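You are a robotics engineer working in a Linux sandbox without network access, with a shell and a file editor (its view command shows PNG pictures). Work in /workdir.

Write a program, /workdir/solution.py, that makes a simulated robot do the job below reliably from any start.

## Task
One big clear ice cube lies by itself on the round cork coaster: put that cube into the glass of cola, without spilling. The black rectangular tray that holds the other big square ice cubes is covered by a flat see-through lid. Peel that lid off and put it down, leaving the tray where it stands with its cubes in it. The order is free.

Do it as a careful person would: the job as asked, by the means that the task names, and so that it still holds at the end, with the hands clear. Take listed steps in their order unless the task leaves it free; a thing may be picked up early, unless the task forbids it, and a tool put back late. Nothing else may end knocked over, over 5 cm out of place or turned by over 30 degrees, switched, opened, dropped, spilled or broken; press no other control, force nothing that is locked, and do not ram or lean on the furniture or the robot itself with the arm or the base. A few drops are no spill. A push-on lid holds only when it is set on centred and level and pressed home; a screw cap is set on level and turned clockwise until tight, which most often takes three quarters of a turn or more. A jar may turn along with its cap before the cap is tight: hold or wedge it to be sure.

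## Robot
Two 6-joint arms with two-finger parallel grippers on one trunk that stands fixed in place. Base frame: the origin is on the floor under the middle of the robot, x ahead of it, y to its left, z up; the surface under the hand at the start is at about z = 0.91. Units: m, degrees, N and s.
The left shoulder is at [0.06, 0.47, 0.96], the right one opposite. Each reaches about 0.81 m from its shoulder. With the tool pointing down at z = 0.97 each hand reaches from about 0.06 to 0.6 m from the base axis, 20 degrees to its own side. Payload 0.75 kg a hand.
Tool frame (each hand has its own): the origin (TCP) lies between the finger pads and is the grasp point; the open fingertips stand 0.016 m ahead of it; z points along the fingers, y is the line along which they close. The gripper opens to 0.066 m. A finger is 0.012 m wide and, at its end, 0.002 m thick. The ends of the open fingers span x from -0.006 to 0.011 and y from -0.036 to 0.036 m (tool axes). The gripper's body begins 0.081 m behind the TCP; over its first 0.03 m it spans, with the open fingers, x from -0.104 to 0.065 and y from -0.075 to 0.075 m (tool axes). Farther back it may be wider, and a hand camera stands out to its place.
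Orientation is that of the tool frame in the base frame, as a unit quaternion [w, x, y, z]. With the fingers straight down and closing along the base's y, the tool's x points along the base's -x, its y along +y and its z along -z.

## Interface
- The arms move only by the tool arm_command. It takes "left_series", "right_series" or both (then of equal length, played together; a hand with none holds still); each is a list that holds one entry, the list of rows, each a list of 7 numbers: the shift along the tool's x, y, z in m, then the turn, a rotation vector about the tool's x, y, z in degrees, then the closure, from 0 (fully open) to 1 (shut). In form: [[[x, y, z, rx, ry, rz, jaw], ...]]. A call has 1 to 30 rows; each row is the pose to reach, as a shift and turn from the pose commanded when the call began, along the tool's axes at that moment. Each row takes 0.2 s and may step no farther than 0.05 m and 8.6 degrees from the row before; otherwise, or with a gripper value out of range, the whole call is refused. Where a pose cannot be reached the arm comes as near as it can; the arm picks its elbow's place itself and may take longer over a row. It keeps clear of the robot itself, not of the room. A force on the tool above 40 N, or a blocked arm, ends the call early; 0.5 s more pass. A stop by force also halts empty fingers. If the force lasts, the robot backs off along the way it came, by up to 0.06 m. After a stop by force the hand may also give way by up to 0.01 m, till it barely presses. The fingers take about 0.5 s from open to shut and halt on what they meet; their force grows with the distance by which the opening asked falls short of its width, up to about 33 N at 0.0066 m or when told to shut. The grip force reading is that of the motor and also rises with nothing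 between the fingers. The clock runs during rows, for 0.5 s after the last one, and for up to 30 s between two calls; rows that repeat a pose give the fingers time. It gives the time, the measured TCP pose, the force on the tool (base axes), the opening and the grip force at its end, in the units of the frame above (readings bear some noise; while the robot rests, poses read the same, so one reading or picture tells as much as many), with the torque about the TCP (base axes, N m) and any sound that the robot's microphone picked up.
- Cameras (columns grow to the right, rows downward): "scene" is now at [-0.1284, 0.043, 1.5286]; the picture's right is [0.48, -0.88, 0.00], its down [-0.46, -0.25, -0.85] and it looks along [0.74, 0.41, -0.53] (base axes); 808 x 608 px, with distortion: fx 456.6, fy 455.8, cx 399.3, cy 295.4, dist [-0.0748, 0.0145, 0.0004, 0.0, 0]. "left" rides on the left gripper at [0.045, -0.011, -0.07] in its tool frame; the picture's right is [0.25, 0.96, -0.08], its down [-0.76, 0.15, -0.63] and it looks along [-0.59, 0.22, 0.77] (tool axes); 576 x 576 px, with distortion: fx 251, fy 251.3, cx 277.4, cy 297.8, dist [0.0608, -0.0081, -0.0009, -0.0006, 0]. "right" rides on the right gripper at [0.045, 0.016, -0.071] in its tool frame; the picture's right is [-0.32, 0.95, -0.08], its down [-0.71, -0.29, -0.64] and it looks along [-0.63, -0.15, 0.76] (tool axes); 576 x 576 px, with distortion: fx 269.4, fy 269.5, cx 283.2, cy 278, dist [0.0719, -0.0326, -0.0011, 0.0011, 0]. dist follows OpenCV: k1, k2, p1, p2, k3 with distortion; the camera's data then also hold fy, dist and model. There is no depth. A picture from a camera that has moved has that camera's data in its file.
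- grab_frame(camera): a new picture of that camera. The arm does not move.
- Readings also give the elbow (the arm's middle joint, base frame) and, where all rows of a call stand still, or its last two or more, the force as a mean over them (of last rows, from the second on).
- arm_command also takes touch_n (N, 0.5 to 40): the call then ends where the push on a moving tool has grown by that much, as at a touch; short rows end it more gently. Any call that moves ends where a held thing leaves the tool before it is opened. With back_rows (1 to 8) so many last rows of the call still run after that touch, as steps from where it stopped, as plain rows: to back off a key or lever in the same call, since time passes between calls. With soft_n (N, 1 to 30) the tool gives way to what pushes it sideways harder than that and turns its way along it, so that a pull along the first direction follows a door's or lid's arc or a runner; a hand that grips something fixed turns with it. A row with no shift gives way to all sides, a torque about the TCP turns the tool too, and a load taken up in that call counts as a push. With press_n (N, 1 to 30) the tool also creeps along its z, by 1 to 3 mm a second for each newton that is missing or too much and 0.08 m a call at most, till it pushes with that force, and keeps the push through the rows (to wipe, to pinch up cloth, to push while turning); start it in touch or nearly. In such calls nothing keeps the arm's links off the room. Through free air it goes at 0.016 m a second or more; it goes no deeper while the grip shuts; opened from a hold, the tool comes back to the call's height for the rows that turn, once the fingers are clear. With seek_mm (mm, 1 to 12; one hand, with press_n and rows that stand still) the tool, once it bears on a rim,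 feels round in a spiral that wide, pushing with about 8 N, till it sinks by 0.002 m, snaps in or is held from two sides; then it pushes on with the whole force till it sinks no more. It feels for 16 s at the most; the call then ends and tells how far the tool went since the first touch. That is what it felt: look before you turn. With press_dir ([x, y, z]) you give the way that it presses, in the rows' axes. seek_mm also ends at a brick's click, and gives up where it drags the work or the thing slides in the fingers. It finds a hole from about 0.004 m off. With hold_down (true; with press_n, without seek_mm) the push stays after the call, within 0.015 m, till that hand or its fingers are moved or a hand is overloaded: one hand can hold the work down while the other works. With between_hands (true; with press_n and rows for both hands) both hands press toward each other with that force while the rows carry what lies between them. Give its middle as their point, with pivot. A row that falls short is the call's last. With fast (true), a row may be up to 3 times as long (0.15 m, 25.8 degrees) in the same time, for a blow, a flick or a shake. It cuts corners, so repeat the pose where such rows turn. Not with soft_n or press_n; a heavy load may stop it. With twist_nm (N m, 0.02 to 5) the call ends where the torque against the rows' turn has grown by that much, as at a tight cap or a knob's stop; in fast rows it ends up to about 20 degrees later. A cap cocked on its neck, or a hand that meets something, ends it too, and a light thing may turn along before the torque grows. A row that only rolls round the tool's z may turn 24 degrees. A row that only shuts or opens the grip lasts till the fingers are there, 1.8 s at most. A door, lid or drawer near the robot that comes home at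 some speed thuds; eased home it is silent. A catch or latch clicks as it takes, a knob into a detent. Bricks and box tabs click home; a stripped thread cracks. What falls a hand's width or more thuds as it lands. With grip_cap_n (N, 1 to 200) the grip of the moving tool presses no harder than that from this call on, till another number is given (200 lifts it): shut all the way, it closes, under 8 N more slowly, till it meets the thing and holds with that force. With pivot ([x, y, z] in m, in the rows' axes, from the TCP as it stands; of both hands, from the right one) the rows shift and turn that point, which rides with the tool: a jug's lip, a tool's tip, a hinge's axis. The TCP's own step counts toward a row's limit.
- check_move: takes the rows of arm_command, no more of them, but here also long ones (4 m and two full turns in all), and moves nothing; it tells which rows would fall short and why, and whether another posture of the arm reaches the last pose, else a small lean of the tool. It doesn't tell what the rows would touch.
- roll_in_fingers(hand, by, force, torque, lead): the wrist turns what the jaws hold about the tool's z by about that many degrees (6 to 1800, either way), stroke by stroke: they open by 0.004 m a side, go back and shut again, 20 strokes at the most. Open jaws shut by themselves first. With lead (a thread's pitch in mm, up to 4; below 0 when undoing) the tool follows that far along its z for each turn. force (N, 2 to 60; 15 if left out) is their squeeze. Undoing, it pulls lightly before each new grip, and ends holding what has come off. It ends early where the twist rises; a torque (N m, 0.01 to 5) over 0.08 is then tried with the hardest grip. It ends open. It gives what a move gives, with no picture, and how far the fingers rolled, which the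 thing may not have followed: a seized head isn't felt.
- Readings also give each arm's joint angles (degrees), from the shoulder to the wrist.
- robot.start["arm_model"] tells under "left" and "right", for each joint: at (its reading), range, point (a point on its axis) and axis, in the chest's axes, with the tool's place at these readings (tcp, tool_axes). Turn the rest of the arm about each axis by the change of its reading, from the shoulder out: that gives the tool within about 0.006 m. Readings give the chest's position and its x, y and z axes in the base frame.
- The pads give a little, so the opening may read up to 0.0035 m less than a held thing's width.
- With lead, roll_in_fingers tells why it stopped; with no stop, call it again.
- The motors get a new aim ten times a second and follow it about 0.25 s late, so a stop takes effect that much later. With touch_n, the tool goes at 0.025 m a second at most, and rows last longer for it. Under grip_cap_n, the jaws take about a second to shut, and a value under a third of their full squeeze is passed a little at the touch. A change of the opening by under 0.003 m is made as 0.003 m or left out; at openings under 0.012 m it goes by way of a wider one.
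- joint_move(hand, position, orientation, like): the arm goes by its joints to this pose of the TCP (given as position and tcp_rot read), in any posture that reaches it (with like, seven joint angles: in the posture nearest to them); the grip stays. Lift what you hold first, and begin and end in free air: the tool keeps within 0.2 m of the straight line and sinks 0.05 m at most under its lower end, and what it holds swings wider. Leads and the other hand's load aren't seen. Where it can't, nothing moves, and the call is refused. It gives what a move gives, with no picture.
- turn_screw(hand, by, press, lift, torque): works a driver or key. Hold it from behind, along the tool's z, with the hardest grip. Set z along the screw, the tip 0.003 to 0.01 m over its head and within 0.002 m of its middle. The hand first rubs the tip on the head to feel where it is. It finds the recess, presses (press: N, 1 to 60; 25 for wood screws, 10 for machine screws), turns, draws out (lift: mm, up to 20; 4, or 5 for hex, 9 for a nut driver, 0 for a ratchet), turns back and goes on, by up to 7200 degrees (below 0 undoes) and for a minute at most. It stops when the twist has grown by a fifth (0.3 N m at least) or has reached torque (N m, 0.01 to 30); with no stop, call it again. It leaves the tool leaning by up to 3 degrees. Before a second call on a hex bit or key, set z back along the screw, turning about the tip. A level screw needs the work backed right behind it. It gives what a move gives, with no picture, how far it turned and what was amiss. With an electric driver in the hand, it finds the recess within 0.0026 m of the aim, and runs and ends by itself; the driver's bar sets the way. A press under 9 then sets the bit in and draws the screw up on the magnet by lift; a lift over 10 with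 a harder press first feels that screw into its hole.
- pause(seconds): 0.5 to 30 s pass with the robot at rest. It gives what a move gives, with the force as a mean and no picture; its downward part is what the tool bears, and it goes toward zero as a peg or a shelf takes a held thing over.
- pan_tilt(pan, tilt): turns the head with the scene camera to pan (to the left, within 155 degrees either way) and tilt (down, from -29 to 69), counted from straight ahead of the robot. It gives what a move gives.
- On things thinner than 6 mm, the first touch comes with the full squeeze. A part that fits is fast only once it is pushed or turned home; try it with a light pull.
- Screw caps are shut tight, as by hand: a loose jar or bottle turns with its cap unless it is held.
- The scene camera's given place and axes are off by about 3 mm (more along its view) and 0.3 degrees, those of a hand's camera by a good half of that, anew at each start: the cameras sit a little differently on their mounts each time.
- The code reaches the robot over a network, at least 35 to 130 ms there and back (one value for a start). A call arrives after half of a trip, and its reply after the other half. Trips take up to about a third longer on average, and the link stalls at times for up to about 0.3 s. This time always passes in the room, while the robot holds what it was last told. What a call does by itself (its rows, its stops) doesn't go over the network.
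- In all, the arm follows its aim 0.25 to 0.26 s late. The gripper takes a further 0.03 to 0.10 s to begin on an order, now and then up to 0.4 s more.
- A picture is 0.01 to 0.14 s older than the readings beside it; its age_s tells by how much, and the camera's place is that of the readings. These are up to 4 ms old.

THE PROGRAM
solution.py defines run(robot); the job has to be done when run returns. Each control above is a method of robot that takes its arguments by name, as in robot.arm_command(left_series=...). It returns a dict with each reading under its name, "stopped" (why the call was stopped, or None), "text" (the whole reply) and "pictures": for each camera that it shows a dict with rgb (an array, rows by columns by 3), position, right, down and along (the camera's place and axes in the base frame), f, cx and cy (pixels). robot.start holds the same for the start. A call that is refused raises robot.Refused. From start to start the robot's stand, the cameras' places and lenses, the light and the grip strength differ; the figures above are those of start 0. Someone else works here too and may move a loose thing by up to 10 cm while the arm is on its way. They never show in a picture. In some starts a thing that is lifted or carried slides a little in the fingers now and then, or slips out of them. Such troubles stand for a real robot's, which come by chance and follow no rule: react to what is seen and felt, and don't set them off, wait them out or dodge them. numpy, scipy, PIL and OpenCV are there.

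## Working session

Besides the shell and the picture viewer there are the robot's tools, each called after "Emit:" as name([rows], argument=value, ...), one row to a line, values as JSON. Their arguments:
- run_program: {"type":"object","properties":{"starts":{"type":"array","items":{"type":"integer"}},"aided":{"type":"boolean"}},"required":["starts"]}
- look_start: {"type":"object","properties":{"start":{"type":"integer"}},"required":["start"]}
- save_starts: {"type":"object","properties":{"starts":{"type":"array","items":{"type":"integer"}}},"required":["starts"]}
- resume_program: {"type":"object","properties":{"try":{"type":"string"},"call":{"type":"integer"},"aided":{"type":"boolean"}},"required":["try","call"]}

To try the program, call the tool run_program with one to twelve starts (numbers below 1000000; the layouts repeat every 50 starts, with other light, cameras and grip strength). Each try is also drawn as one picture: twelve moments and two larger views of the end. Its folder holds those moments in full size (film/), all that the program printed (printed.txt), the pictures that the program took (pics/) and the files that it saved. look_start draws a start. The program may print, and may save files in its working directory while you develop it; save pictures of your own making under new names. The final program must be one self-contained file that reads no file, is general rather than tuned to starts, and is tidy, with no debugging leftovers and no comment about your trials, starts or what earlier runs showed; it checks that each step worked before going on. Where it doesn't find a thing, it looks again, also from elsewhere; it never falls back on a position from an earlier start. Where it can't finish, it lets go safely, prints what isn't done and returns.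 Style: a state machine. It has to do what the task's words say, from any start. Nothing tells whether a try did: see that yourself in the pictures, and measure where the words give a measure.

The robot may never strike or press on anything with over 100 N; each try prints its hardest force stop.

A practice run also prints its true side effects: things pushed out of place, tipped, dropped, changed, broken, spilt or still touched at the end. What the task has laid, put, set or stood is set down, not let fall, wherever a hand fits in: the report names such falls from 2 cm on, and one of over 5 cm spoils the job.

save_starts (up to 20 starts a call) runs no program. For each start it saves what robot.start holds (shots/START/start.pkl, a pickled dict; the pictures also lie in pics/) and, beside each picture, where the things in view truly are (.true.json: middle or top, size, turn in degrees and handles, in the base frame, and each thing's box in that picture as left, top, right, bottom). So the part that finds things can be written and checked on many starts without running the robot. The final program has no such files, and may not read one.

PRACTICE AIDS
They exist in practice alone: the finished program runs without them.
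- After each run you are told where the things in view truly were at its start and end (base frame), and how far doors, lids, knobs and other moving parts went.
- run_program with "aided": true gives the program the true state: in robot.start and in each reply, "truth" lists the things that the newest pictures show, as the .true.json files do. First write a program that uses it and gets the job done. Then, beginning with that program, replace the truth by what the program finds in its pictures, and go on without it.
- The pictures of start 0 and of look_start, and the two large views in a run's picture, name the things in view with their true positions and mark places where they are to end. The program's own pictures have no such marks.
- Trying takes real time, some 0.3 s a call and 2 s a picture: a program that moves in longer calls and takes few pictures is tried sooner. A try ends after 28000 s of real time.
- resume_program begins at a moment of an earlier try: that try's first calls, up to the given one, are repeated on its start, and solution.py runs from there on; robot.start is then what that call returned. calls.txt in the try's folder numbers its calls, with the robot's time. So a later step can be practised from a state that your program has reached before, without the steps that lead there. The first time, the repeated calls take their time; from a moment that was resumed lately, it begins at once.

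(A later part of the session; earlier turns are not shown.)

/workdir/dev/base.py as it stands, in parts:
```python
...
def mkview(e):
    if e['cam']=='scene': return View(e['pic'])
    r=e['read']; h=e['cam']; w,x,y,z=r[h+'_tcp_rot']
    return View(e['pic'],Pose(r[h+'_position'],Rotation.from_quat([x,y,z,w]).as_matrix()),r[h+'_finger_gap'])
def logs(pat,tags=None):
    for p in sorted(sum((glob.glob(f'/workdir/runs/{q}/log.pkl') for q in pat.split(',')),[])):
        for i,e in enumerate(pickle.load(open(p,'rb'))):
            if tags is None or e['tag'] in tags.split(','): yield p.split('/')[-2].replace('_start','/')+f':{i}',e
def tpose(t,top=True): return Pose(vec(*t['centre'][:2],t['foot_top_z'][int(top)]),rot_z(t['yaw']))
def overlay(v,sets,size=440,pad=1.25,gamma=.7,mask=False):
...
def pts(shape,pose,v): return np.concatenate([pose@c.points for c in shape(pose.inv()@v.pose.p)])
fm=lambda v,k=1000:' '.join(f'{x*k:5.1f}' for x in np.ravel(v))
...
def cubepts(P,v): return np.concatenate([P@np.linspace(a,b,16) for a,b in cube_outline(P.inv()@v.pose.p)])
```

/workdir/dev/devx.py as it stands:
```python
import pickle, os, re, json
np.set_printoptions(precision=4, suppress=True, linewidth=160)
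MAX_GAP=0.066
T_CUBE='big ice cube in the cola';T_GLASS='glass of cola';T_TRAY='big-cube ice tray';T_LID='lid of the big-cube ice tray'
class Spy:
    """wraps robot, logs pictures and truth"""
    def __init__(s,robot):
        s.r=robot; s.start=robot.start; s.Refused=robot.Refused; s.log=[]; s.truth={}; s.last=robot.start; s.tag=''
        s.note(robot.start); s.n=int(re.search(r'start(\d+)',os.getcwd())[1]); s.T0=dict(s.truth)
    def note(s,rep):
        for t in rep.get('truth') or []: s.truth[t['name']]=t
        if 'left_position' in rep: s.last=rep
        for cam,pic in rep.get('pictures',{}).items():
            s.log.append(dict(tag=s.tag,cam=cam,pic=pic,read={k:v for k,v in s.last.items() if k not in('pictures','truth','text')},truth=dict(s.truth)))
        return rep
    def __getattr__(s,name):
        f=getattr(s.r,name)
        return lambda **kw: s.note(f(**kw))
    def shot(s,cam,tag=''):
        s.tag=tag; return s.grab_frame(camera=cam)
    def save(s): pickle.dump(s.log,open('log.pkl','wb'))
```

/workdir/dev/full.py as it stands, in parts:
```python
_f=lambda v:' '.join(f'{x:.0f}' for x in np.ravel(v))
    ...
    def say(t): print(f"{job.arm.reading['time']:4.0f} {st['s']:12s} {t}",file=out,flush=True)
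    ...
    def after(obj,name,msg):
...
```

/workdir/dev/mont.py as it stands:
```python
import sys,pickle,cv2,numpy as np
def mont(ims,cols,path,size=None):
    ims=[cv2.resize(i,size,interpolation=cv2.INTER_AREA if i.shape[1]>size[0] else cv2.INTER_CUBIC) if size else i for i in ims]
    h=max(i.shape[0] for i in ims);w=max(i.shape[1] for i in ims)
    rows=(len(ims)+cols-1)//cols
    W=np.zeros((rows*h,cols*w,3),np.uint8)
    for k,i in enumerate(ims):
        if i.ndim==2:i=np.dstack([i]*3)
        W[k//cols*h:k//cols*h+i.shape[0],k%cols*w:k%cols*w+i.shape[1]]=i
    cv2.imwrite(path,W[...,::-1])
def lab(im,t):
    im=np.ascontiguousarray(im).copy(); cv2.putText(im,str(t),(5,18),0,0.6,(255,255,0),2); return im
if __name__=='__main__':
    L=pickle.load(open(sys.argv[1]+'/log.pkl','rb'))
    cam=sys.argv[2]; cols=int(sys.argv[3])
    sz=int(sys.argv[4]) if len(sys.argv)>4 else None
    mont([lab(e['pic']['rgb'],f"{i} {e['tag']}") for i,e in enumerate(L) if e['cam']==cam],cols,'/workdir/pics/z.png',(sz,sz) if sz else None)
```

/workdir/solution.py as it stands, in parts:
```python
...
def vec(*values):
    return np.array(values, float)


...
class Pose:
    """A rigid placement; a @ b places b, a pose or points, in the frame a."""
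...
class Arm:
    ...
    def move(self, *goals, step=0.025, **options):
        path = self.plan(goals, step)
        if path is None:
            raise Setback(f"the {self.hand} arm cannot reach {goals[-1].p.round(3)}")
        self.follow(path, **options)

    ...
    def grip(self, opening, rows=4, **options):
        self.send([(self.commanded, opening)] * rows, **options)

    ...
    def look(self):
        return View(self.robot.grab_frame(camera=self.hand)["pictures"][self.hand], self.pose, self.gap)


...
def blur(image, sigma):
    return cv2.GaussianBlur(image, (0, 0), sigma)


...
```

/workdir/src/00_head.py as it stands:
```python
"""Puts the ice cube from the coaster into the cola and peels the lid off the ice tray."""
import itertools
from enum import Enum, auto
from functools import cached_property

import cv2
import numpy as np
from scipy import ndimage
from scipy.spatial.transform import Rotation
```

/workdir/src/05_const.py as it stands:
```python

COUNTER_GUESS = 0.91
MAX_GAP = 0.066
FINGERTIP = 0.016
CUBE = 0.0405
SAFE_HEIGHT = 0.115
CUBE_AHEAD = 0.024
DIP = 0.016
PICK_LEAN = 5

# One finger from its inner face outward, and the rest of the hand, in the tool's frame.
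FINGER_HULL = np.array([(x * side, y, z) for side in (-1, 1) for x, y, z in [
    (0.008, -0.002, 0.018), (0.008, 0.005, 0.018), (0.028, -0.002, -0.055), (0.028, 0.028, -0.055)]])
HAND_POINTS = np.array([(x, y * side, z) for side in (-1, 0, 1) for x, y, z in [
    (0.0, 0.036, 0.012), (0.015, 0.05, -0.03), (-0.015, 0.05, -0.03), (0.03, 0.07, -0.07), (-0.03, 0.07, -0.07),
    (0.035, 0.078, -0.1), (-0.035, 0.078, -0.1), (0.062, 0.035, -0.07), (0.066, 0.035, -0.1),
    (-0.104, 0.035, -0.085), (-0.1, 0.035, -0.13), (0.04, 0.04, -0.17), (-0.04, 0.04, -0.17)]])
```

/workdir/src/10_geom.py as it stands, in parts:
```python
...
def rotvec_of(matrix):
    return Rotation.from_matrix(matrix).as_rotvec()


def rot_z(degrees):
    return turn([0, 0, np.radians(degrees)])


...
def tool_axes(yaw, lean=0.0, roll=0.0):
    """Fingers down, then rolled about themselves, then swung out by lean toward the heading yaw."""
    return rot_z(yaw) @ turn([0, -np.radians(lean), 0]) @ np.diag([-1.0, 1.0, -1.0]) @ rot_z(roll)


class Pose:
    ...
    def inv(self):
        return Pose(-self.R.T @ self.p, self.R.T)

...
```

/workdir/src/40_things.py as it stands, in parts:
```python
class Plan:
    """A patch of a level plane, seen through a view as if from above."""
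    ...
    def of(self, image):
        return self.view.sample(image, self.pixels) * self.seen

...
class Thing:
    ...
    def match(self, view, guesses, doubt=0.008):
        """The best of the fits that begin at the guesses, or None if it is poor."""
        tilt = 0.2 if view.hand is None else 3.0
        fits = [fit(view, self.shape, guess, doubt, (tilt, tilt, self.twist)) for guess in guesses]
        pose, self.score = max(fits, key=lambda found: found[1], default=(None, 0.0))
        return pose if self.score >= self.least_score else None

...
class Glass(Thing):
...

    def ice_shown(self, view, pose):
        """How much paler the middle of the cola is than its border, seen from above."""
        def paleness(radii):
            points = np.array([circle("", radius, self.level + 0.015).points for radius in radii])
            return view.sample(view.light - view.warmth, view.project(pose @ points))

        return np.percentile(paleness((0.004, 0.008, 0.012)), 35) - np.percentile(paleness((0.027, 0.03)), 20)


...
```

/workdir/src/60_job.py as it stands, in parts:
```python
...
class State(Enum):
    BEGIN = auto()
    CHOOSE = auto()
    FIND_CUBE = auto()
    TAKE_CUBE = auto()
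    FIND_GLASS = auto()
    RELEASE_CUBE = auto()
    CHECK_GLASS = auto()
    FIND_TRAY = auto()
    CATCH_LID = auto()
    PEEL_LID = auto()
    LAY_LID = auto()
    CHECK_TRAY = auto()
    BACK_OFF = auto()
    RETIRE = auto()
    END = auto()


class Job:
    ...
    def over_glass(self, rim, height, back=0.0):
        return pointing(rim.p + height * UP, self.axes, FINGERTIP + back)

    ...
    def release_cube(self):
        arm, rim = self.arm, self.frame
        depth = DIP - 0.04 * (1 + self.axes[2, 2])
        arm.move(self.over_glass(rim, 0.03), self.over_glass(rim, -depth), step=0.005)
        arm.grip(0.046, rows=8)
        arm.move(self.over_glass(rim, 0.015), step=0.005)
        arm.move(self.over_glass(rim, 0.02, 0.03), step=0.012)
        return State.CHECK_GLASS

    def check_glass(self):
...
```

View /workdir/pics/z.png

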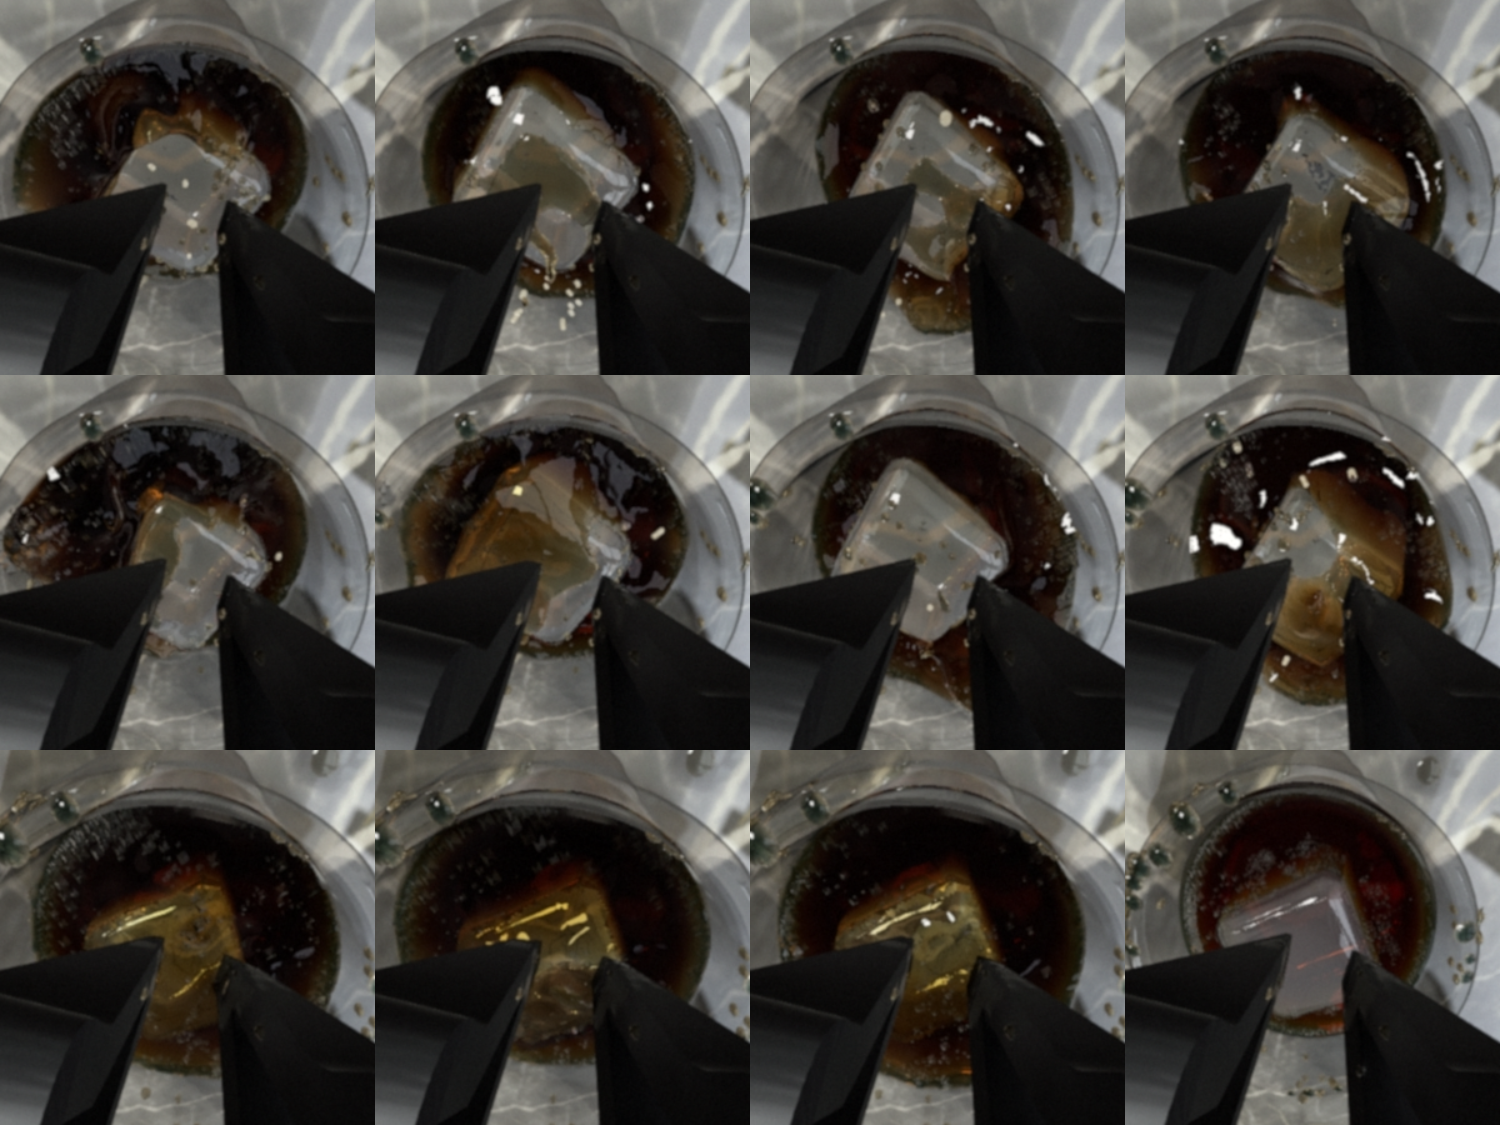

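```bash
cd /workdir && python - <<'E'
import re
p='src/05_const.py'; s=open(p).read()
s=s.replace("DIP = 0.016","DIP = 0.012").replace("PICK_LEAN = 5","PICK_LEAN = 45"); open(p,'w').write(s)
p='src/40_things.py'; s=open(p).read()
s=s.replace('''    def ice_shown(self, view, pose):''','''    def waves(self, views, pose):
        """The share of the glass's inside that changes between views from one place."""
        plan = Plan(views[0], pose @ Pose([0, 0, self.level + 0.015]), self.radius, 0.001)
        change = np.ptp([plan.of(blur(view.light, 2)) for view in views], axis=0)
        return np.mean(change[plan.inside & (plan.seen > 0.99)] > 0.15)

    def ice_shown(self, view, pose):''')
open(p,'w').write(s)
p='src/60_job.py'; s=open(p).read()
s=s.replace('''        arm.grip(0.046, rows=8)
        arm.move(self.over_glass(rim, 0.015), step=0.005)
        arm.move(self.over_glass(rim, 0.02, 0.03), step=0.012)
        return State.CHECK_GLASS
''','''        arm.grip(0.046, rows=1)
        arm.grip(0.014, rows=1, grip_cap_n=200)
        return State.CALM_COLA

    def calm_cola(self):
        """A cube that keeps rocking would slop the cola over: it is then held still and let up slowly."""
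        arm, rim, calm = self.arm, self.frame, 0
        for _ in range(12):
            waves = self.bench.glass.waves([arm.look() for _ in range(3)], rim)
            calm = calm + 1 if waves < 0.02 else 0
            if calm == 3:
                break
            if waves > 0.3:
                arm.move(self.over_glass(rim, -0.034), step=0.012, rest=12)
                arm.move(self.over_glass(rim, -0.008), step=0.001)
            else:
                time.sleep(0.3)
        arm.move(self.over_glass(rim, 0.015), self.over_glass(rim, 0.02, 0.03), step=0.008)
        return State.CHECK_GLASS
''').replace("    CHECK_GLASS = auto()","    CALM_COLA = auto()\n    CHECK_GLASS = auto()")
open(p,'w').write(s)
p='src/00_head.py'; s=open(p).read(); s=s.replace("import itertools\n","import itertools\nimport time\n"); open(p,'w').write(s)
E
cat > dev/x3.py <<'E'
def tweak(r,job,say,after):
    job.lid_done=True
    def m(v,s,views,pose):
        A=np.array([[*(vec(*e['truth'][T_CUBE]['centre'])-e['truth'][T_GLASS]['centre'])[:2]*1000,e['truth'][T_CUBE]['tilt']] for e in r.log[-3:]])
        return f"waves {v:.2f} ({_f(A.mean(0))}~{np.ptp(A[:,:2],axis=0).max():.0f})"
    after(Glass,'waves',m)
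    job.retire=lambda: State.END
E
cat > dev/b.sh <<'E'
cd /workdir; cat src/00_head.py dev/devx.py src/05_const.py src/[1-9]*.py dev/full.py ${1:+dev/$1} > solution.py
E
cat > dev/s2.sh <<'E'
for d in /workdir/runs/$1*; do echo -n "${d##*start} "; grep -E "release" $d/say.txt | head -2 | sed -E 's/.*release_cube //; s/ el[0-9]+ cube in tool//; s/cube-rim//' | sed -E '2s/ .*//' | tr '\n' ' '; grep -h 'waves' $d/say.txt | sed 's/.*waves//' | tr '\n' ' '; grep -h '!!!' $d/say.txt | tr '\n' ' '; echo; done
E
sh dev/b.sh x3.py
```

```text
(no output)
```

Emit:
run_program(starts=[251,334,351,262,250,452,453,455,457,458,460,461], aided=true)

```text
start 251: the program ran to its end; ended at 45 s after 38 calls; force stops 0; side effects: none; picture: runs/041_start251/film.png
truly, at the start (base frame, m): big ice cube in the cola middle [0.433, 0.095, 0.931], turned -89.0 degrees; glass of cola middle [0.446, 0.54, 0.951], turned -75.0 degrees; big-cube ice tray middle [0.53, 0.319, 0.931], turned 6.0 degrees; lid of the big-cube ice tray middle [0.53, 0.319, 0.955], turned 6.0 degrees; kitchen scale tare button middle [0.66, -0.557, 0.924], slid to -0.0 (shut 0.0, open 0.002); coaster middle [0.433, 0.095, 0.908], turned -89.0 degrees
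truly, at the end (base frame, m): big ice cube in the cola middle [0.44, 0.54, 0.955], turned -102.0 degrees; glass of cola middle [0.446, 0.54, 0.951], turned -75.0 degrees; big-cube ice tray middle [0.53, 0.319, 0.931], turned 6.0 degrees; lid of the big-cube ice tray middle [0.53, 0.319, 0.955], turned 6.0 degrees; left unit drawer middle [0.465, 0.637, 0.775], slid to 0.0 (shut 0.0, open 0.475); kitchen scale tare button middle [0.66, -0.557, 0.924], slid to -0.0 (shut 0.0, open 0.002)
truly, parts that move: kitchen scale tare button slides from 0 (shut) to 2 (open) mm: -0 at the start, -0 to -0 on the way, -0 at the end; top drawer unit drawer slides from 0 (shut) to 475 (open) mm: 0 at the start, 0 to 0 on the way, 0 at the end; second drawer unit drawer slides from 0 (shut) to 475 (open) mm: 0 at the start, 0 to 0 on the way, 0 at the end; left unit drawer slides from 0 (shut) to 475 (open) mm: 0 at the start, 0 to 0 on the way, 0 at the end

start 334: the program ran to its end; ended at 55 s after 37 calls; force stops 0; side effects: none; picture: runs/041_start334/film.png
truly, at the start (base frame, m): big ice cube in the cola middle [0.452, 0.14, 0.93], turned -97.0 degrees; glass of cola middle [0.479, 0.56, 0.95], turned -65.0 degrees; big-cube ice tray middle [0.556, 0.339, 0.929], turned 5.0 degrees; lid of the big-cube ice tray middle [0.556, 0.339, 0.954], turned 5.0 degrees; coaster middle [0.452, 0.14, 0.907], turned -97.0 degrees
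truly, at the end (base frame, m): glass of cola middle [0.48, 0.559, 0.95], turned -65.0 degrees; big-cube ice tray middle [0.556, 0.339, 0.929], turned 5.0 degrees; lid of the big-cube ice tray middle [0.556, 0.339, 0.954], turned 5.0 degrees; left unit drawer middle [0.495, 0.656, 0.774], slid to 0.0 (shut 0.0, open 0.475); coaster middle [0.452, 0.14, 0.907], turned -97.0 degrees
truly, parts that move: kitchen scale tare button slides from 0 (shut) to 2 (open) mm: -0 at the start, -0 to -0 on the way, -0 at the end; top drawer unit drawer slides from 0 (shut) to 475 (open) mm: 0 at the start, 0 to 0 on the way, 0 at the end; second drawer unit drawer slides from 0 (shut) to 475 (open) mm: 0 at the start, 0 to 0 on the way, 0 at the end; left unit drawer slides from 0 (shut) to 475 (open) mm: 0 at the start, 0 to 0 on the way, 0 at the end

start 351: the program ran to its end; ended at 50 s after 57 calls; force stops 0; side effects: none; picture: runs/041_start351/film.png
truly, at the start (base frame, m): big ice cube in the cola middle [0.433, 0.095, 0.931], turned -89.0 degrees; glass of cola middle [0.446, 0.54, 0.951], turned -75.0 degrees; big-cube ice tray middle [0.53, 0.319, 0.931], turned 6.0 degrees; lid of the big-cube ice tray middle [0.53, 0.319, 0.955], turned 6.0 degrees; coaster middle [0.433, 0.095, 0.908], turned -89.0 degrees; kitchen scale tare button middle [0.66, -0.557, 0.924], slid to -0.0 (shut 0.0, open 0.002)
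truly, at the end (base frame, m): big ice cube in the cola middle [0.449, 0.531, 0.956], turned 13.0 degrees; glass of cola middle [0.446, 0.54, 0.951], turned -75.0 degrees; big-cube ice tray middle [0.53, 0.319, 0.931], turned 6.0 degrees; lid of the big-cube ice tray middle [0.53, 0.319, 0.955], turned 6.0 degrees; left unit drawer middle [0.465, 0.637, 0.775], slid to 0.0 (shut 0.0, open 0.475); kitchen scale tare button middle [0.66, -0.557, 0.924], slid to -0.0 (shut 0.0, open 0.002)
truly, parts that move: kitchen scale tare button slides from 0 (shut) to 2 (open) mm: -0 at the start, -0 to -0 on the way, -0 at the end; top drawer unit drawer slides from 0 (shut) to 475 (open) mm: 0 at the start, 0 to 0 on the way, 0 at the end; second drawer unit drawer slides from 0 (shut) to 475 (open) mm: 0 at the start, 0 to 0 on the way, 0 at the end; left unit drawer slides from 0 (shut) to 475 (open) mm: 0 at the start, 0 to 0 on the way, 0 at the end

start 262: the program ran to its end; ended at 48 s after 36 calls; force stops 0; side effects: none; picture: runs/041_start262/film.png
truly, at the start (base frame, m): big ice cube in the cola middle [0.495, 0.106, 0.942], turned -69.0 degrees; glass of cola middle [0.541, 0.52, 0.961], turned -71.0 degrees; big-cube ice tray middle [0.592, 0.327, 0.941], turned 5.0 degrees; lid of the big-cube ice tray middle [0.592, 0.327, 0.965], turned 5.0 degrees; coaster middle [0.495, 0.106, 0.918], turned -69.0 degrees
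truly, at the end (base frame, m): big ice cube in the cola middle [0.541, 0.522, 0.965], turned 164.0 degrees; glass of cola middle [0.541, 0.52, 0.961], turned -71.0 degrees; big-cube ice tray middle [0.592, 0.327, 0.941], turned 5.0 degrees; lid of the big-cube ice tray middle [0.592, 0.327, 0.965], turned 5.0 degrees; left unit drawer middle [0.529, 0.645, 0.785], slid to 0.0 (shut 0.0, open 0.475); coaster middle [0.495, 0.106, 0.918], turned -69.0 degrees
truly, parts that move: top drawer unit drawer slides from 0 (shut) to 475 (open) mm: 0 at the start, 0 to 0 on the way, 0 at the end; second drawer unit drawer slides from 0 (shut) to 475 (open) mm: 0 at the start, 0 to 0 on the way, 0 at the end; left unit drawer slides from 0 (shut) to 475 (open) mm: 0 at the start, 0 to 0 on the way, 0 at the end

start 250: the program ran to its end; ended at 55 s after 38 calls; force stops 0; side effects: none; picture: runs/041_start250/film.png
truly, at the start (base frame, m): big ice cube in the cola middle [0.426, 0.105, 0.937], turned -68.0 degrees; glass of cola middle [0.463, 0.526, 0.956], turned -66.0 degrees; big-cube ice tray middle [0.514, 0.311, 0.936], turned 7.0 degrees; lid of the big-cube ice tray middle [0.514, 0.311, 0.961], turned 7.0 degrees; coaster middle [0.426, 0.105, 0.913], turned -68.0 degrees; kitchen scale tare button middle [0.66, -0.563, 0.929], slid to -0.0 (shut 0.0, open 0.002)
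truly, at the end (base frame, m): glass of cola middle [0.463, 0.527, 0.956], turned -66.0 degrees; big-cube ice tray middle [0.514, 0.311, 0.936], turned 7.0 degrees; lid of the big-cube ice tray middle [0.514, 0.311, 0.961], turned 7.0 degrees; left unit drawer middle [0.445, 0.627, 0.78], slid to 0.0 (shut 0.0, open 0.475); kitchen scale tare button middle [0.66, -0.563, 0.929], slid to -0.0 (shut 0.0, open 0.002)
truly, parts that move: kitchen scale tare button slides from 0 (shut) to 2 (open) mm: -0 at the start, -0 to -0 on the way, -0 at the end; left unit drawer slides from 0 (shut) to 475 (open) mm: 0 at the start, 0 to 0 on the way, 0 at the end; top drawer unit drawer slides from 0 (shut) to 475 (open) mm: 0 at the start, 0 to 0 on the way, 0 at the end; second drawer unit drawer slides from 0 (shut) to 475 (open) mm: 0 at the start, 0 to 0 on the way, 0 at the end
solution.py:1122: RuntimeWarning: invalid value encountered in arccos
  c=T[T_CUBE]; s+=f" cube in tool {_f(a.pose.inv()@c['centre']*1000)} y{wrap(c['yaw']-heading(a.pose.R[:,1]),90):.0f} t{c['tilt']} lean {np.degrees(np.arccos(-a.pose.R[2,2])):.0f} | cube-rim {_f((vec(*c['centre'])-tp(T_GLASS).p)*1000)}"

start 452: the program ran to its end; ended at 79 s after 40 calls; force stops 0; side effects: none; picture: runs/041_start452/film.png
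truly, at the start (base frame, m): big ice cube in the cola middle [0.468, -0.108, 0.932], turned -96.0 degrees; glass of cola middle [0.51, 0.31, 0.952], turned -91.0 degrees; big-cube ice tray middle [0.573, 0.093, 0.931], turned 0.0 degrees; lid of the big-cube ice tray middle [0.573, 0.093, 0.956], turned 0.0 degrees; lid of the spare ice tray middle [0.664, -0.427, 0.956], turned -86.0 degrees; spare ice tray middle [0.664, -0.427, 0.931], turned -86.0 degrees; coaster middle [0.468, -0.108, 0.909], turned -96.0 degrees
truly, at the end (base frame, m): big ice cube in the cola middle [0.468, -0.108, 0.932], turned -96.0 degrees; glass of cola middle [0.51, 0.31, 0.952], turned -91.0 degrees; big-cube ice tray middle [0.573, 0.093, 0.931], turned 0.0 degrees; coaster middle [0.468, -0.108, 0.909], turned -96.0 degrees; lid of the big-cube ice tray middle [0.573, 0.093, 0.956], turned 0.0 degrees; top drawer unit drawer middle [0.54, -0.117, 0.775], slid to 0.0 (shut 0.0, open 0.475); domed top of the ice ball mould middle [0.694, -0.134, 0.946], turned -62.0 degrees; ice ball mould middle [0.694, -0.134, 0.919], turned -62.0 degrees; second drawer unit drawer middle [0.54, -0.117, 0.632], slid to 0.0 (shut 0.0, open 0.475); lid of the spare ice tray middle [0.664, -0.427, 0.956], turned -86.0 degrees; spare ice tray middle [0.664, -0.427, 0.931], turned -86.0 degrees
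truly, parts that move: top drawer unit drawer slides from 0 (shut) to 475 (open) mm: 0 at the start, 0 to 0 on the way, 0 at the end; second drawer unit drawer slides from 0 (shut) to 475 (open) mm: 0 at the start, 0 to 0 on the way, 0 at the end; left unit drawer slides from 0 (shut) to 475 (open) mm: 0 at the start, 0 to 0 on the way, 0 at the end; window handle turns from 0 (shut) to 90 (open) degrees: 0 at the start, 0 to 0 on the way, 0 at the end
FIND_CUBE: no cube is to be seen on the coaster
FIND_CUBE: no cube is to be seen on the coaster
FIND_CUBE: no cube is to be seen on the coaster
Not done: the ice cube is not in the cola.

start 453: the program ran to its end; ended at 48 s after 36 calls; force stops 0; side effects: none; picture: runs/041_start453/film.png
truly, at the start (base frame, m): big ice cube in the cola middle [0.493, -0.018, 0.941], turned -84.0 degrees; glass of cola middle [0.607, 0.398, 0.961], turned -101.0 degrees; big-cube ice tray middle [0.632, 0.153, 0.94], turned -7.0 degrees; lid of the spare ice tray middle [0.662, -0.374, 0.965], turned -93.0 degrees; spare ice tray middle [0.662, -0.374, 0.94], turned -93.0 degrees; lid of the big-cube ice tray middle [0.632, 0.153, 0.965], turned -7.0 degrees; coaster middle [0.493, -0.018, 0.918], turned -84.0 degrees; right unit drawer middle [0.514, -0.58, 0.785], slid to 0.0 (shut 0.0, open 0.475)
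truly, at the end (base frame, m): big ice cube in the cola middle [0.598, 0.401, 0.965], turned -12.0 degrees; glass of cola middle [0.607, 0.398, 0.961], turned -101.0 degrees; big-cube ice tray middle [0.632, 0.153, 0.94], turned -7.0 degrees; lid of the big-cube ice tray middle [0.632, 0.153, 0.965], turned -7.0 degrees; left unit drawer middle [0.637, 0.477, 0.785], slid to 0.0 (shut 0.0, open 0.475); lid of the spare ice tray middle [0.662, -0.374, 0.965], turned -93.0 degrees; spare ice tray middle [0.662, -0.374, 0.94], turned -93.0 degrees; right unit drawer middle [0.514, -0.58, 0.785], slid to 0.0 (shut 0.0, open 0.475)
truly, parts that move: right unit drawer slides from 0 (shut) to 475 (open) mm: 0 at the start, 0 to 0 on the way, 0 at the end; top drawer unit drawer slides from 0 (shut) to 475 (open) mm: 0 at the start, 0 to 0 on the way, 0 at the end; second drawer unit drawer slides from 0 (shut) to 475 (open) mm: 0 at the start, 0 to 0 on the way, 0 at the end; left unit drawer slides from 0 (shut) to 475 (open) mm: 0 at the start, 0 to 0 on the way, 0 at the end

start 455: the program ran to its end; ended at 48 s after 36 calls; force stops 0; side effects: none; picture: runs/041_start455/film.png
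truly, at the start (base frame, m): big ice cube in the cola middle [0.394, -0.071, 0.929], turned -92.0 degrees; glass of cola middle [0.429, 0.327, 0.949], turned -77.0 degrees; big-cube ice tray middle [0.497, 0.13, 0.928], turned 2.0 degrees; lid of the big-cube ice tray middle [0.497, 0.13, 0.953], turned 2.0 degrees; lid of the spare ice tray middle [0.604, -0.387, 0.953], turned -84.0 degrees; spare ice tray middle [0.604, -0.387, 0.928], turned -84.0 degrees; coaster middle [0.394, -0.071, 0.906], turned -92.0 degrees
truly, at the end (base frame, m): big ice cube in the cola middle [0.426, 0.33, 0.952], turned -165.0 degrees; glass of cola middle [0.43, 0.327, 0.949], turned -77.0 degrees; big-cube ice tray middle [0.497, 0.13, 0.928], turned 2.0 degrees; lid of the big-cube ice tray middle [0.497, 0.13, 0.953], turned 2.0 degrees; left unit drawer middle [0.453, 0.451, 0.772], slid to 0.0 (shut 0.0, open 0.475); lid of the spare ice tray middle [0.604, -0.387, 0.953], turned -84.0 degrees; spare ice tray middle [0.604, -0.387, 0.928], turned -84.0 degrees; coaster middle [0.394, -0.071, 0.906], turned -92.0 degrees
truly, parts that move: left unit drawer slides from 0 (shut) to 475 (open) mm: 0 at the start, 0 to 0 on the way, 0 at the end; top drawer unit drawer slides from 0 (shut) to 475 (open) mm: 0 at the start, 0 to 0 on the way, 0 at the end; second drawer unit drawer slides from 0 (shut) to 475 (open) mm: 0 at the start, 0 to 0 on the way, 0 at the end

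start 457: the program ran to its end; ended at 46 s after 38 calls; force stops 0; side effects: none; picture: runs/041_start457/film.png
truly, at the start (base frame, m): big ice cube in the cola middle [0.436, -0.084, 0.937], turned -81.0 degrees; glass of cola middle [0.453, 0.307, 0.957], turned -92.0 degrees; big-cube ice tray middle [0.524, 0.119, 0.937], turned 6.0 degrees; lid of the big-cube ice tray middle [0.524, 0.119, 0.961], turned 6.0 degrees; coaster middle [0.436, -0.084, 0.914], turned -81.0 degrees; lid of the spare ice tray middle [0.67, -0.388, 0.962], turned -80.0 degrees; spare ice tray middle [0.67, -0.388, 0.937], turned -80.0 degrees
truly, at the end (base frame, m): glass of cola middle [0.453, 0.308, 0.957], turned -92.0 degrees; big-cube ice tray middle [0.524, 0.119, 0.937], turned 6.0 degrees; lid of the big-cube ice tray middle [0.524, 0.119, 0.961], turned 6.0 degrees; left unit drawer middle [0.456, 0.435, 0.781], slid to 0.0 (shut 0.0, open 0.475); coaster middle [0.436, -0.084, 0.914], turned -81.0 degrees; lid of the spare ice tray middle [0.67, -0.388, 0.962], turned -80.0 degrees; spare ice tray middle [0.67, -0.388, 0.937], turned -80.0 degrees
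truly, parts that move: left unit drawer slides from 0 (shut) to 475 (open) mm: 0 at the start, 0 to 0 on the way, 0 at the end; top drawer unit drawer slides from 0 (shut) to 475 (open) mm: 0 at the start, 0 to 0 on the way, 0 at the end; second drawer unit drawer slides from 0 (shut) to 475 (open) mm: 0 at the start, 0 to 0 on the way, 0 at the end

start 458: the program ran to its end; ended at 60 s after 44 calls; force stops 0; side effects: none; picture: runs/041_start458/film.png
truly, at the start (base frame, m): big ice cube in the cola middle [0.402, -0.102, 0.936], turned -95.0 degrees; glass of cola middle [0.458, 0.304, 0.956], turned -77.0 degrees; big-cube ice tray middle [0.512, 0.092, 0.935], turned 1.0 degrees; lid of the big-cube ice tray middle [0.512, 0.092, 0.96], turned 1.0 degrees; lid of the spare ice tray middle [0.614, -0.426, 0.96], turned -85.0 degrees; spare ice tray middle [0.614, -0.426, 0.935], turned -85.0 degrees; coaster middle [0.402, -0.102, 0.912], turned -95.0 degrees
truly, at the end (base frame, m): glass of cola middle [0.458, 0.304, 0.956], turned -77.0 degrees; big-cube ice tray middle [0.512, 0.092, 0.935], turned 1.0 degrees; lid of the big-cube ice tray middle [0.512, 0.092, 0.96], turned 1.0 degrees; left unit drawer middle [0.472, 0.413, 0.779], slid to 0.0 (shut 0.0, open 0.475); lid of the spare ice tray middle [0.614, -0.426, 0.96], turned -85.0 degrees; spare ice tray middle [0.614, -0.426, 0.935], turned -85.0 degrees; coaster middle [0.402, -0.102, 0.912], turned -95.0 degrees
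truly, parts that move: left unit drawer slides from 0 (shut) to 475 (open) mm: 0 at the start, 0 to 0 on the way, 0 at the end; top drawer unit drawer slides from 0 (shut) to 475 (open) mm: 0 at the start, 0 to 0 on the way, 0 at the end; second drawer unit drawer slides from 0 (shut) to 475 (open) mm: 0 at the start, 0 to 0 on the way, 0 at the end

start 460: the program ran to its end; ended at 47 s after 32 calls; force stops 0; side effects: none; picture: runs/041_start460/film.png
truly, at the start (base frame, m): big ice cube in the cola middle [0.443, -0.098, 0.944], turned -105.0 degrees; glass of cola middle [0.535, 0.32, 0.964], turned -80.0 degrees; big-cube ice tray middle [0.57, 0.106, 0.943], turned -4.0 degrees; lid of the big-cube ice tray middle [0.57, 0.106, 0.968], turned -4.0 degrees; lid of the spare ice tray middle [0.627, -0.419, 0.968], turned -90.0 degrees; spare ice tray middle [0.627, -0.419, 0.943], turned -90.0 degrees; coaster middle [0.443, -0.098, 0.921], turned -105.0 degrees; right unit drawer middle [0.49, -0.632, 0.787], slid to 0.0 (shut 0.0, open 0.475)
truly, at the end (base frame, m): big ice cube in the cola middle [0.529, 0.32, 0.968], turned -103.0 degrees; glass of cola middle [0.535, 0.319, 0.964], turned -80.0 degrees; big-cube ice tray middle [0.57, 0.106, 0.943], turned -4.0 degrees; lid of the big-cube ice tray middle [0.57, 0.106, 0.968], turned -4.0 degrees; left unit drawer middle [0.557, 0.43, 0.787], slid to 0.0 (shut 0.0, open 0.475); lid of the spare ice tray middle [0.627, -0.419, 0.968], turned -90.0 degrees; spare ice tray middle [0.627, -0.419, 0.943], turned -90.0 degrees; right unit drawer middle [0.49, -0.632, 0.787], slid to 0.0 (shut 0.0, open 0.475)
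truly, parts that move: right unit drawer slides from 0 (shut) to 475 (open) mm: 0 at the start, 0 to 0 on the way, 0 at the end; top drawer unit drawer slides from 0 (shut) to 475 (open) mm: 0 at the start, 0 to 0 on the way, 0 at the end; second drawer unit drawer slides from 0 (shut) to 475 (open) mm: 0 at the start, 0 to 0 on the way, 0 at the end; left unit drawer slides from 0 (shut) to 475 (open) mm: 0 at the start, 0 to 0 on the way, 0 at the end

start 461: the program ran to its end; ended at 65 s after 61 calls; force stops 0; side effects: something was spilt; picture: runs/041_start461/film.png
truly, at the start (base frame, m): big ice cube in the cola middle [0.483, 0.053, 0.942], turned -82.0 degrees; glass of cola middle [0.592, 0.454, 0.962], turned -92.0 degrees; big-cube ice tray middle [0.622, 0.245, 0.941], turned -6.0 degrees; kitchen scale tare button middle [0.579, -0.64, 0.935], slid to -0.0 (shut 0.0, open 0.002); lid of the big-cube ice tray middle [0.622, 0.245, 0.966], turned -6.0 degrees; right unit drawer middle [0.517, -0.491, 0.785], slid to 0.0 (shut 0.0, open 0.475); coaster middle [0.483, 0.053, 0.919], turned -82.0 degrees; lid of the spare ice tray middle [0.661, -0.282, 0.966], turned -92.0 degrees
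truly, at the end (base frame, m): glass of cola middle [0.59, 0.456, 0.962], turned -92.0 degrees; big-cube ice tray middle [0.622, 0.245, 0.941], turned -6.0 degrees; lid of the big-cube ice tray middle [0.622, 0.245, 0.966], turned -6.0 degrees; left unit drawer middle [0.621, 0.568, 0.785], slid to 0.0 (shut 0.0, open 0.475); kitchen scale tare button middle [0.579, -0.64, 0.935], slid to -0.0 (shut 0.0, open 0.002); right unit drawer middle [0.517, -0.491, 0.785], slid to 0.0 (shut 0.0, open 0.475); coaster middle [0.483, 0.053, 0.919], turned -82.0 degrees; lid of the spare ice tray middle [0.661, -0.282, 0.966], turned -92.0 degrees
truly, parts that move: kitchen scale tare button slides from 0 (shut) to 2 (open) mm: -0 at the start, -0 to -0 on the way, -0 at the end; right unit drawer slides from 0 (shut) to 475 (open) mm: 0 at the start, 0 to 0 on the way, 0 at the end; top drawer unit drawer slides from 0 (shut) to 475 (open) mm: 0 at the start, 0 to 0 on the way, 0 at the end; second drawer unit drawer slides from 0 (shut) to 475 (open) mm: 0 at the start, 0 to 0 on the way, 0 at the end; left unit drawer slides from 0 (shut) to 475 (open) mm: 0 at the start, 0 to 0 on the way, 0 at the end
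```

```bash
cd /workdir && bash dev/s2.sh 041
```

```text
250 g40.5 -0 -1 25 y1 t46 lean 0 |  2 3 -28 g45.5  0.44 (5 0 36~1)  0.00 (3 -8 5~0)  0.00 (3 -8 5~0)  0.00 (3 -8 5~0) 
251 g40.7 4 0 24 y-5 t47 lean 0 |  -3 1 -26 g45.3  0.05 (-3 -1 51~0)  0.03 (-3 -1 51~0)  0.00 (-3 -1 51~0)  0.00 (-3 -1 51~0)  0.00 (-3 -1 51~0) 
262 g40.6 4 0 20 y1 t40 lean 5 |  2 -1 -24 g45.6  0.20 (1 3 95~1)  0.01 (1 2 94~1)  0.00 (0 2 93~0)  0.00 (0 2 93~0) 
334 g40.6 -1 2 20 y-1 t15 lean 0 |  7 1 -24 g45.4  0.32 (3 4 4~1)  0.00 (0 5 8~0)  0.00 (0 5 8~0)  0.00 (0 5 8~0) 
351 g40.7 1 -1 24 y-6 t46 lean 0 |  2 1 -27 g45.6  0.17 (3 -1 34~0)  0.06 (3 -2 32~1)  0.07 (2 -4 25~0)  0.06 (1 -5 22~0)  0.06 (1 -6 20~0)  0.20 (2 -9 5~1)  0.08 (3 -8 6~1)  0.04 (3 -9 7~0)  0.01 (3 -9 7~0)  0.00 (3 -9 7~0)  0.00 (3 -9 7~0) 
452   22 find_cube    !!! Setback('no cube is to be seen on the coaster')   49 find_cube    !!! Setback('no cube is to be seen on the coaster')   75 find_cube    !!! Setback('no cube is to be seen on the coaster') 
453 g40.6 0 2 20 y0 t15 lean 20 |  7 0 -18 g45.5  0.06 (-9 3 7~1)  0.00 (-9 3 8~0)  0.00 (-9 3 8~0)  0.00 (-9 3 8~0) 
455 g40.6 7 5 22 y-2 t46 lean 0 |  2 0 -26 g43.5  0.27 (-4 2 93~1)  0.02 (-4 3 94~0)  0.00 (-4 3 94~0)  0.00 (-4 3 94~0) 
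457 g40.5 5 -0 25 y-2 t46 lean 0 |  1 1 -28 g45.1  0.27 (1 -2 56~0)  0.05 (1 -2 56~0)  0.01 (1 -2 56~0)  0.00 (1 -2 56~0)  0.00 (1 -2 56~0) 
458 g40.5 -1 0 19 y-3 t17 lean 0 |  6 0 -20 g45.4  0.75 (-2 0 89~2)  0.13 (-4 -5 95~1)  0.02 (-4 -6 95~0)  0.01 (-4 -6 95~0)  0.00 (-4 -6 95~0)  0.00 (-4 -6 95~0) 
460 g40.5 -8 -2 16 y-4 t14 lean 11 |  7 -3 -13 g45.1  0.01 (-6 1 8~0)  0.00 (-6 1 8~0)  0.00 (-6 1 8~0) 
461 g40.7 0 1 20 y1 t25 lean 15 |  2 2 -21 g45.2  0.66 (2 -1 3~3)  0.07 (4 0 0~1)  0.03 (4 0 0~0)  0.02 (4 -1 0~0)  0.02 (4 -1 0~0)  0.02 (3 -2 0~0)  0.01 (2 -2 0~0)  0.03 (2 -2 0~1)  0.02 (1 -3 0~0)  0.03 (0 -3 0~0)  0.03 (1 -3 0~1)  0.02 (1 -3 0~0) 
```

```bash
cd /workdir && grep -vE "spot" runs/041_start461/say.txt | cut -c1-120 | head -24; grep -E "take_cube|find_glass" runs/041_start334/say.txt runs/041_start458/say.txt -h | cut -c1-120; python - <<'E'
exec(open('dev/base.py').read())
L=[e['pic']['rgb'] for n,e in logs('041_start461') if e['cam']=='left']
n=len([1 for n,e in logs('041_start461') if e['cam']=='left' and e['tag'] not in('calm_cola','check_glass')])
ims=[cv2.resize(L[i][0:440,60:500],(375,375)) for i in (n-1,n,n+1,n+2,n+3,n+6,-2,-1)]
cv2.imwrite(Z,np.vstack([np.hstack(ims[i:i+4]) for i in (0,4)])[...,::-1])
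E
```

```text
   5 choose       g66.1 el94 cube in tool -203 -416 221 y8 t0 lean 0 | cube-rim -109 -401 -66
  11 find_cube    g66.1 el57 cube in tool 0 -0 103 y-37 t0 lean 20 | cube-rim -109 -401 -66
  11 find_cube    sight coaster 0.98 err 3 11 -5 #4
  11 find_cube    votes 0 0 20 y5 0.34 lead 0.13 true y8
  13 find_cube    g66.1 el52 cube in tool -6 -9 56 y-38 t0 lean 15 | cube-rim -109 -401 -66
  13 find_cube    sight coaster 0.97 err 3 9 -4 #5
  13 find_cube    votes 0 0 20 y5 0.38 lead 0.19 true y8
  18 take_cube    g66.1 el71 cube in tool -1 -6 53 y3 t0 lean 44 | cube-rim -109 -401 -66
  18 take_cube    sight coaster 0.91 err 8 7 5 #6
  18 take_cube    votes 0 0 20 y5 0.34 lead 0.21 true y8
  20 take_cube    g66.1 el68 cube in tool 8 -5 21 y3 t0 lean 45 | cube-rim -109 -401 -66
  24 take_cube    g40.7 el68 cube in tool 9 -4 21 y-1 t0 lean 45 | cube-rim -108 -401 -66
  26 take_cube    g40.7 el66 cube in tool 8 -4 20 y-1 t0 lean 45 | cube-rim -118 -400 -43
  32 find_glass   g40.7 el49 cube in tool 0 -0 21 y1 t26 lean 15 | cube-rim -6 3 66
  32 find_glass   sight glass of cola 0.67 err 0 4 -11 #7
  34 find_glass   g40.7 el59 cube in tool 1 1 21 y1 t25 lean 15 | cube-rim 1 5 24
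  34 find_glass   sight glass of cola 0.59 err 2 2 -9 #8
  38 release_cube g40.7 el68 cube in tool 0 1 20 y1 t25 lean 15 | cube-rim 2 2 -21
  39 release_cube g45.2 el68 cube in tool 9 -2 41 y1 t11 lean 16 | cube-rim 0 -3 -43
  40 release_cube g14.4 el68 cube in tool 9 -3 43 y-1 t4 lean 16 | cube-rim 0 -3 -45
  40 calm_cola    waves 0.66 (2 -1 3~3)
  44 calm_cola    g14.1 el72 cube in tool 7 3 35 y7 t0 lean 16 | cube-rim 4 1 -56
  50 calm_cola    g14.4 el67 cube in tool 6 2 42 y8 t0 lean 15 | cube-rim 4 1 -44
  50 calm_cola    waves 0.07 (4 0 0~1)
  17 take_cube    g65.9 el106 cube in tool -2 6 62 y-2 t0 lean 42 | cube-rim -27 -420 -66
  17 take_cube    sight coaster 0.98 err -5 6 -6 #6
  17 take_cube    votes 0 0 20 y85 0.45 lead 0.31 true y83
  20 take_cube    g65.9 el108 cube in tool -6 -7 23 y-2 t0 lean 42 | cube-rim -27 -420 -66
  24 take_cube    g40.6 el108 cube in tool -5 -10 22 y-3 t1 lean 43 | cube-rim -27 -424 -65
  26 take_cube    g40.5 el107 cube in tool -5 -9 23 y-2 t1 lean 42 | cube-rim -36 -420 -44
  31 find_glass   g40.5 el66 cube in tool -0 2 23 y-0 t46 lean 0 | cube-rim 1 2 64
  31 find_glass   sight glass of cola 0.65 err 8 -6 -9 #7
  34 find_glass   g40.5 el74 cube in tool 0 2 22 y-1 t46 lean 0 | cube-rim 8 -6 18
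  34 find_glass   sight glass of cola 0.63 err 6 -2 -8 #8
  19 take_cube    g65.9 el59 cube in tool 1 -1 57 y-0 t0 lean 45 | cube-rim -56 -406 -66
  19 take_cube    sight coaster 0.82 err -3 -4 -4 #6
  19 take_cube    votes 0 0 20 y0 0.28 lead 0.15 true y85
  22 take_cube    g65.9 el56 cube in tool -3 2 18 y0 t0 lean 45 | cube-rim -56 -406 -66
  25 take_cube    g40.5 el56 cube in tool -2 3 17 y-2 t1 lean 45 | cube-rim -55 -407 -66
  27 take_cube    g40.5 el56 cube in tool -3 3 18 y-2 t1 lean 45 | cube-rim -55 -400 -45
  31 find_glass   g40.5 el65 cube in tool -1 -0 22 y-8 t49 lean 3 | cube-rim 5 -33 52
  33 find_glass   g40.5 el65 cube in tool -1 0 23 y-5 t52 lean 0 | cube-rim 1 -5 55
  33 find_glass   sight glass of cola 0.54 err 5 1 -7 #7
  35 find_glass   g40.5 el73 cube in tool -1 -0 23 y-5 t52 lean 0 | cube-rim 6 1 23
  35 find_glass   sight glass of cola 0.63 err 4 -0 -7 #8
```

View /workdir/pics/z.png

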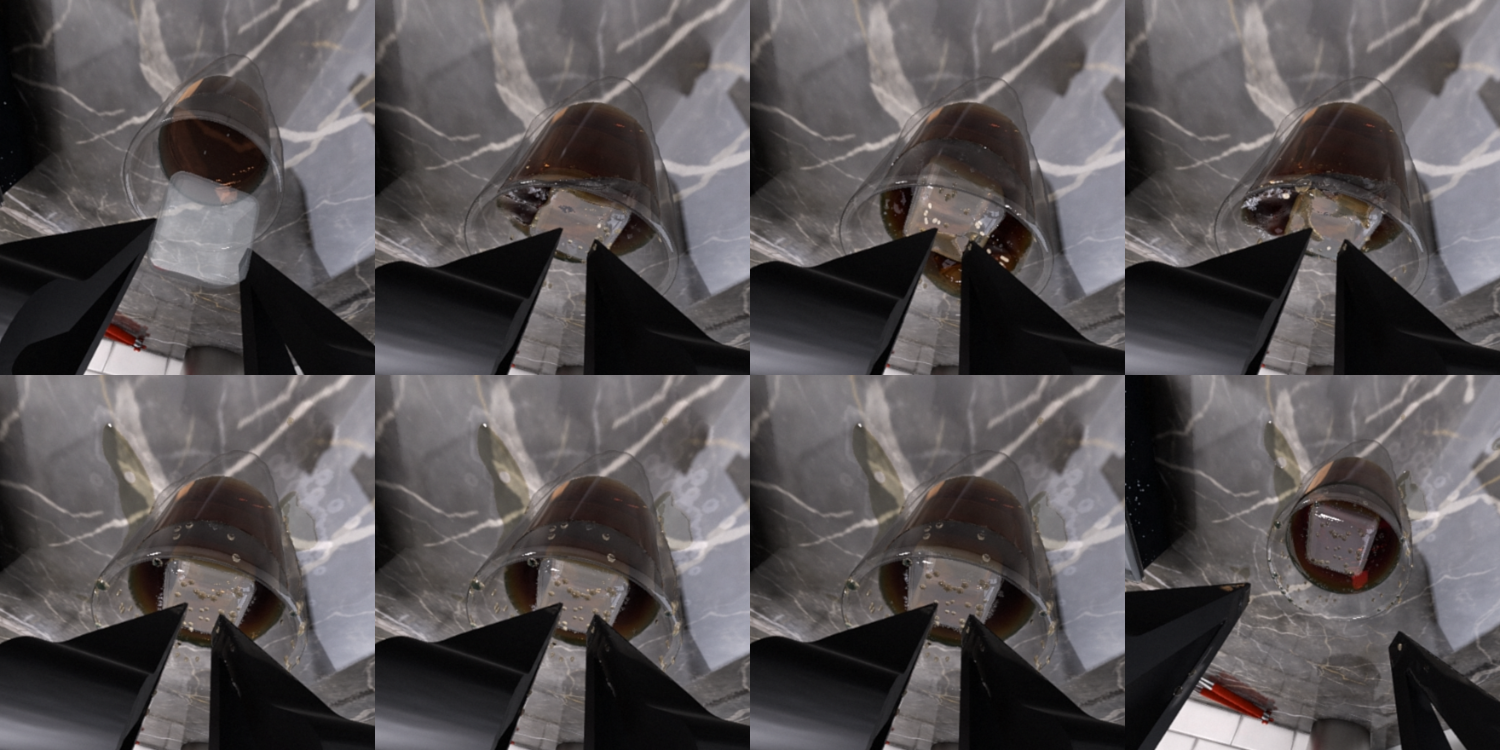

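```bash
cd /workdir && cat > dev/t32.py <<'E'
exec(open('dev/base.py').read())
ims=[]
for p in sorted(glob.glob('runs/'+sys.argv[1])):
    L=[(n,e) for n,e in logs(p[5:],'find_glass')]
    if not L: continue
    n,e=L[-1]; v=mkview(e); T=e['truth']
    g=Glass(); P=g.match(v,[tpose(T[T_GLASS])]); P=g.match(v,[P],.004)
    e0=[e for n,e in logs(p[5:],'take_cube')][-1]; v0=mkview(e0)
    lean=np.degrees(np.arccos(-v0.hand.R[2,2]))
    C=v.hand@Pose([0,0,CUBE_AHEAD],tool_axes(0,45).T)
    off=vec(*T[T_CUBE]['centre'])-tpose(T[T_GLASS]).p
    R0=P.R@rot_z(-T[T_GLASS]['yaw'])
    C2=Pose(P.p+R0@off,C.R)
    print(n,'cube in tool via rim',fm(v.hand.inv()@C2.p),'t',T[T_CUBE]['tilt'],'fit tilt',fm(np.degrees(rotvec_of(R0)),1))
    ims.append(lab(overlay(v,[(pts(g.shape,P,v),(255,255,0)),(cubepts(C,v),(255,0,0))],size=380,pad=1.7),n))
while len(ims)%4: ims.append(ims[0]*0)
cv2.imwrite(Z,np.vstack([np.hstack(ims[i:i+4]) for i in range(0,len(ims),4)])[...,::-1])
E
python dev/t32.py '041*'
```

```text
041/250:8 cube in tool via rim  -4.3   1.9  31.8 t 43 fit tilt   1.4   1.6  -0.0
041/251:8 cube in tool via rim   2.4   1.9  29.6 t 47 fit tilt   0.8   1.2  -0.0
041/262:8 cube in tool via rim  -0.4   0.2  28.9 t 41 fit tilt  -0.9  -0.7  -0.0
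041/334:8 cube in tool via rim  -4.6   0.2  30.2 t 46 fit tilt  -3.9  -1.3  -0.0
041/351:8 cube in tool via rim  -2.5   0.0  30.6 t 46 fit tilt   1.4   0.8  -0.0
041/453:8 cube in tool via rim  -3.0   0.0  28.0 t 32 fit tilt   3.5  -1.1  -0.0
041/455:8 cube in tool via rim   0.8   1.5  29.7 t 46 fit tilt  -1.7  -3.0  -0.0
041/457:8 cube in tool via rim   0.7   0.5  33.6 t 46 fit tilt   1.3  -1.3   0.0
041/458:8 cube in tool via rim  -4.1   0.3  29.7 t 52 fit tilt   1.7  -1.7   0.0
041/460:8 cube in tool via rim  -7.3  -0.5  28.5 t 43 fit tilt  -3.6   2.0   0.0
041/461:8 cube in tool via rim   0.2   1.7  29.7 t 25 fit tilt   2.6   2.8   0.0
```

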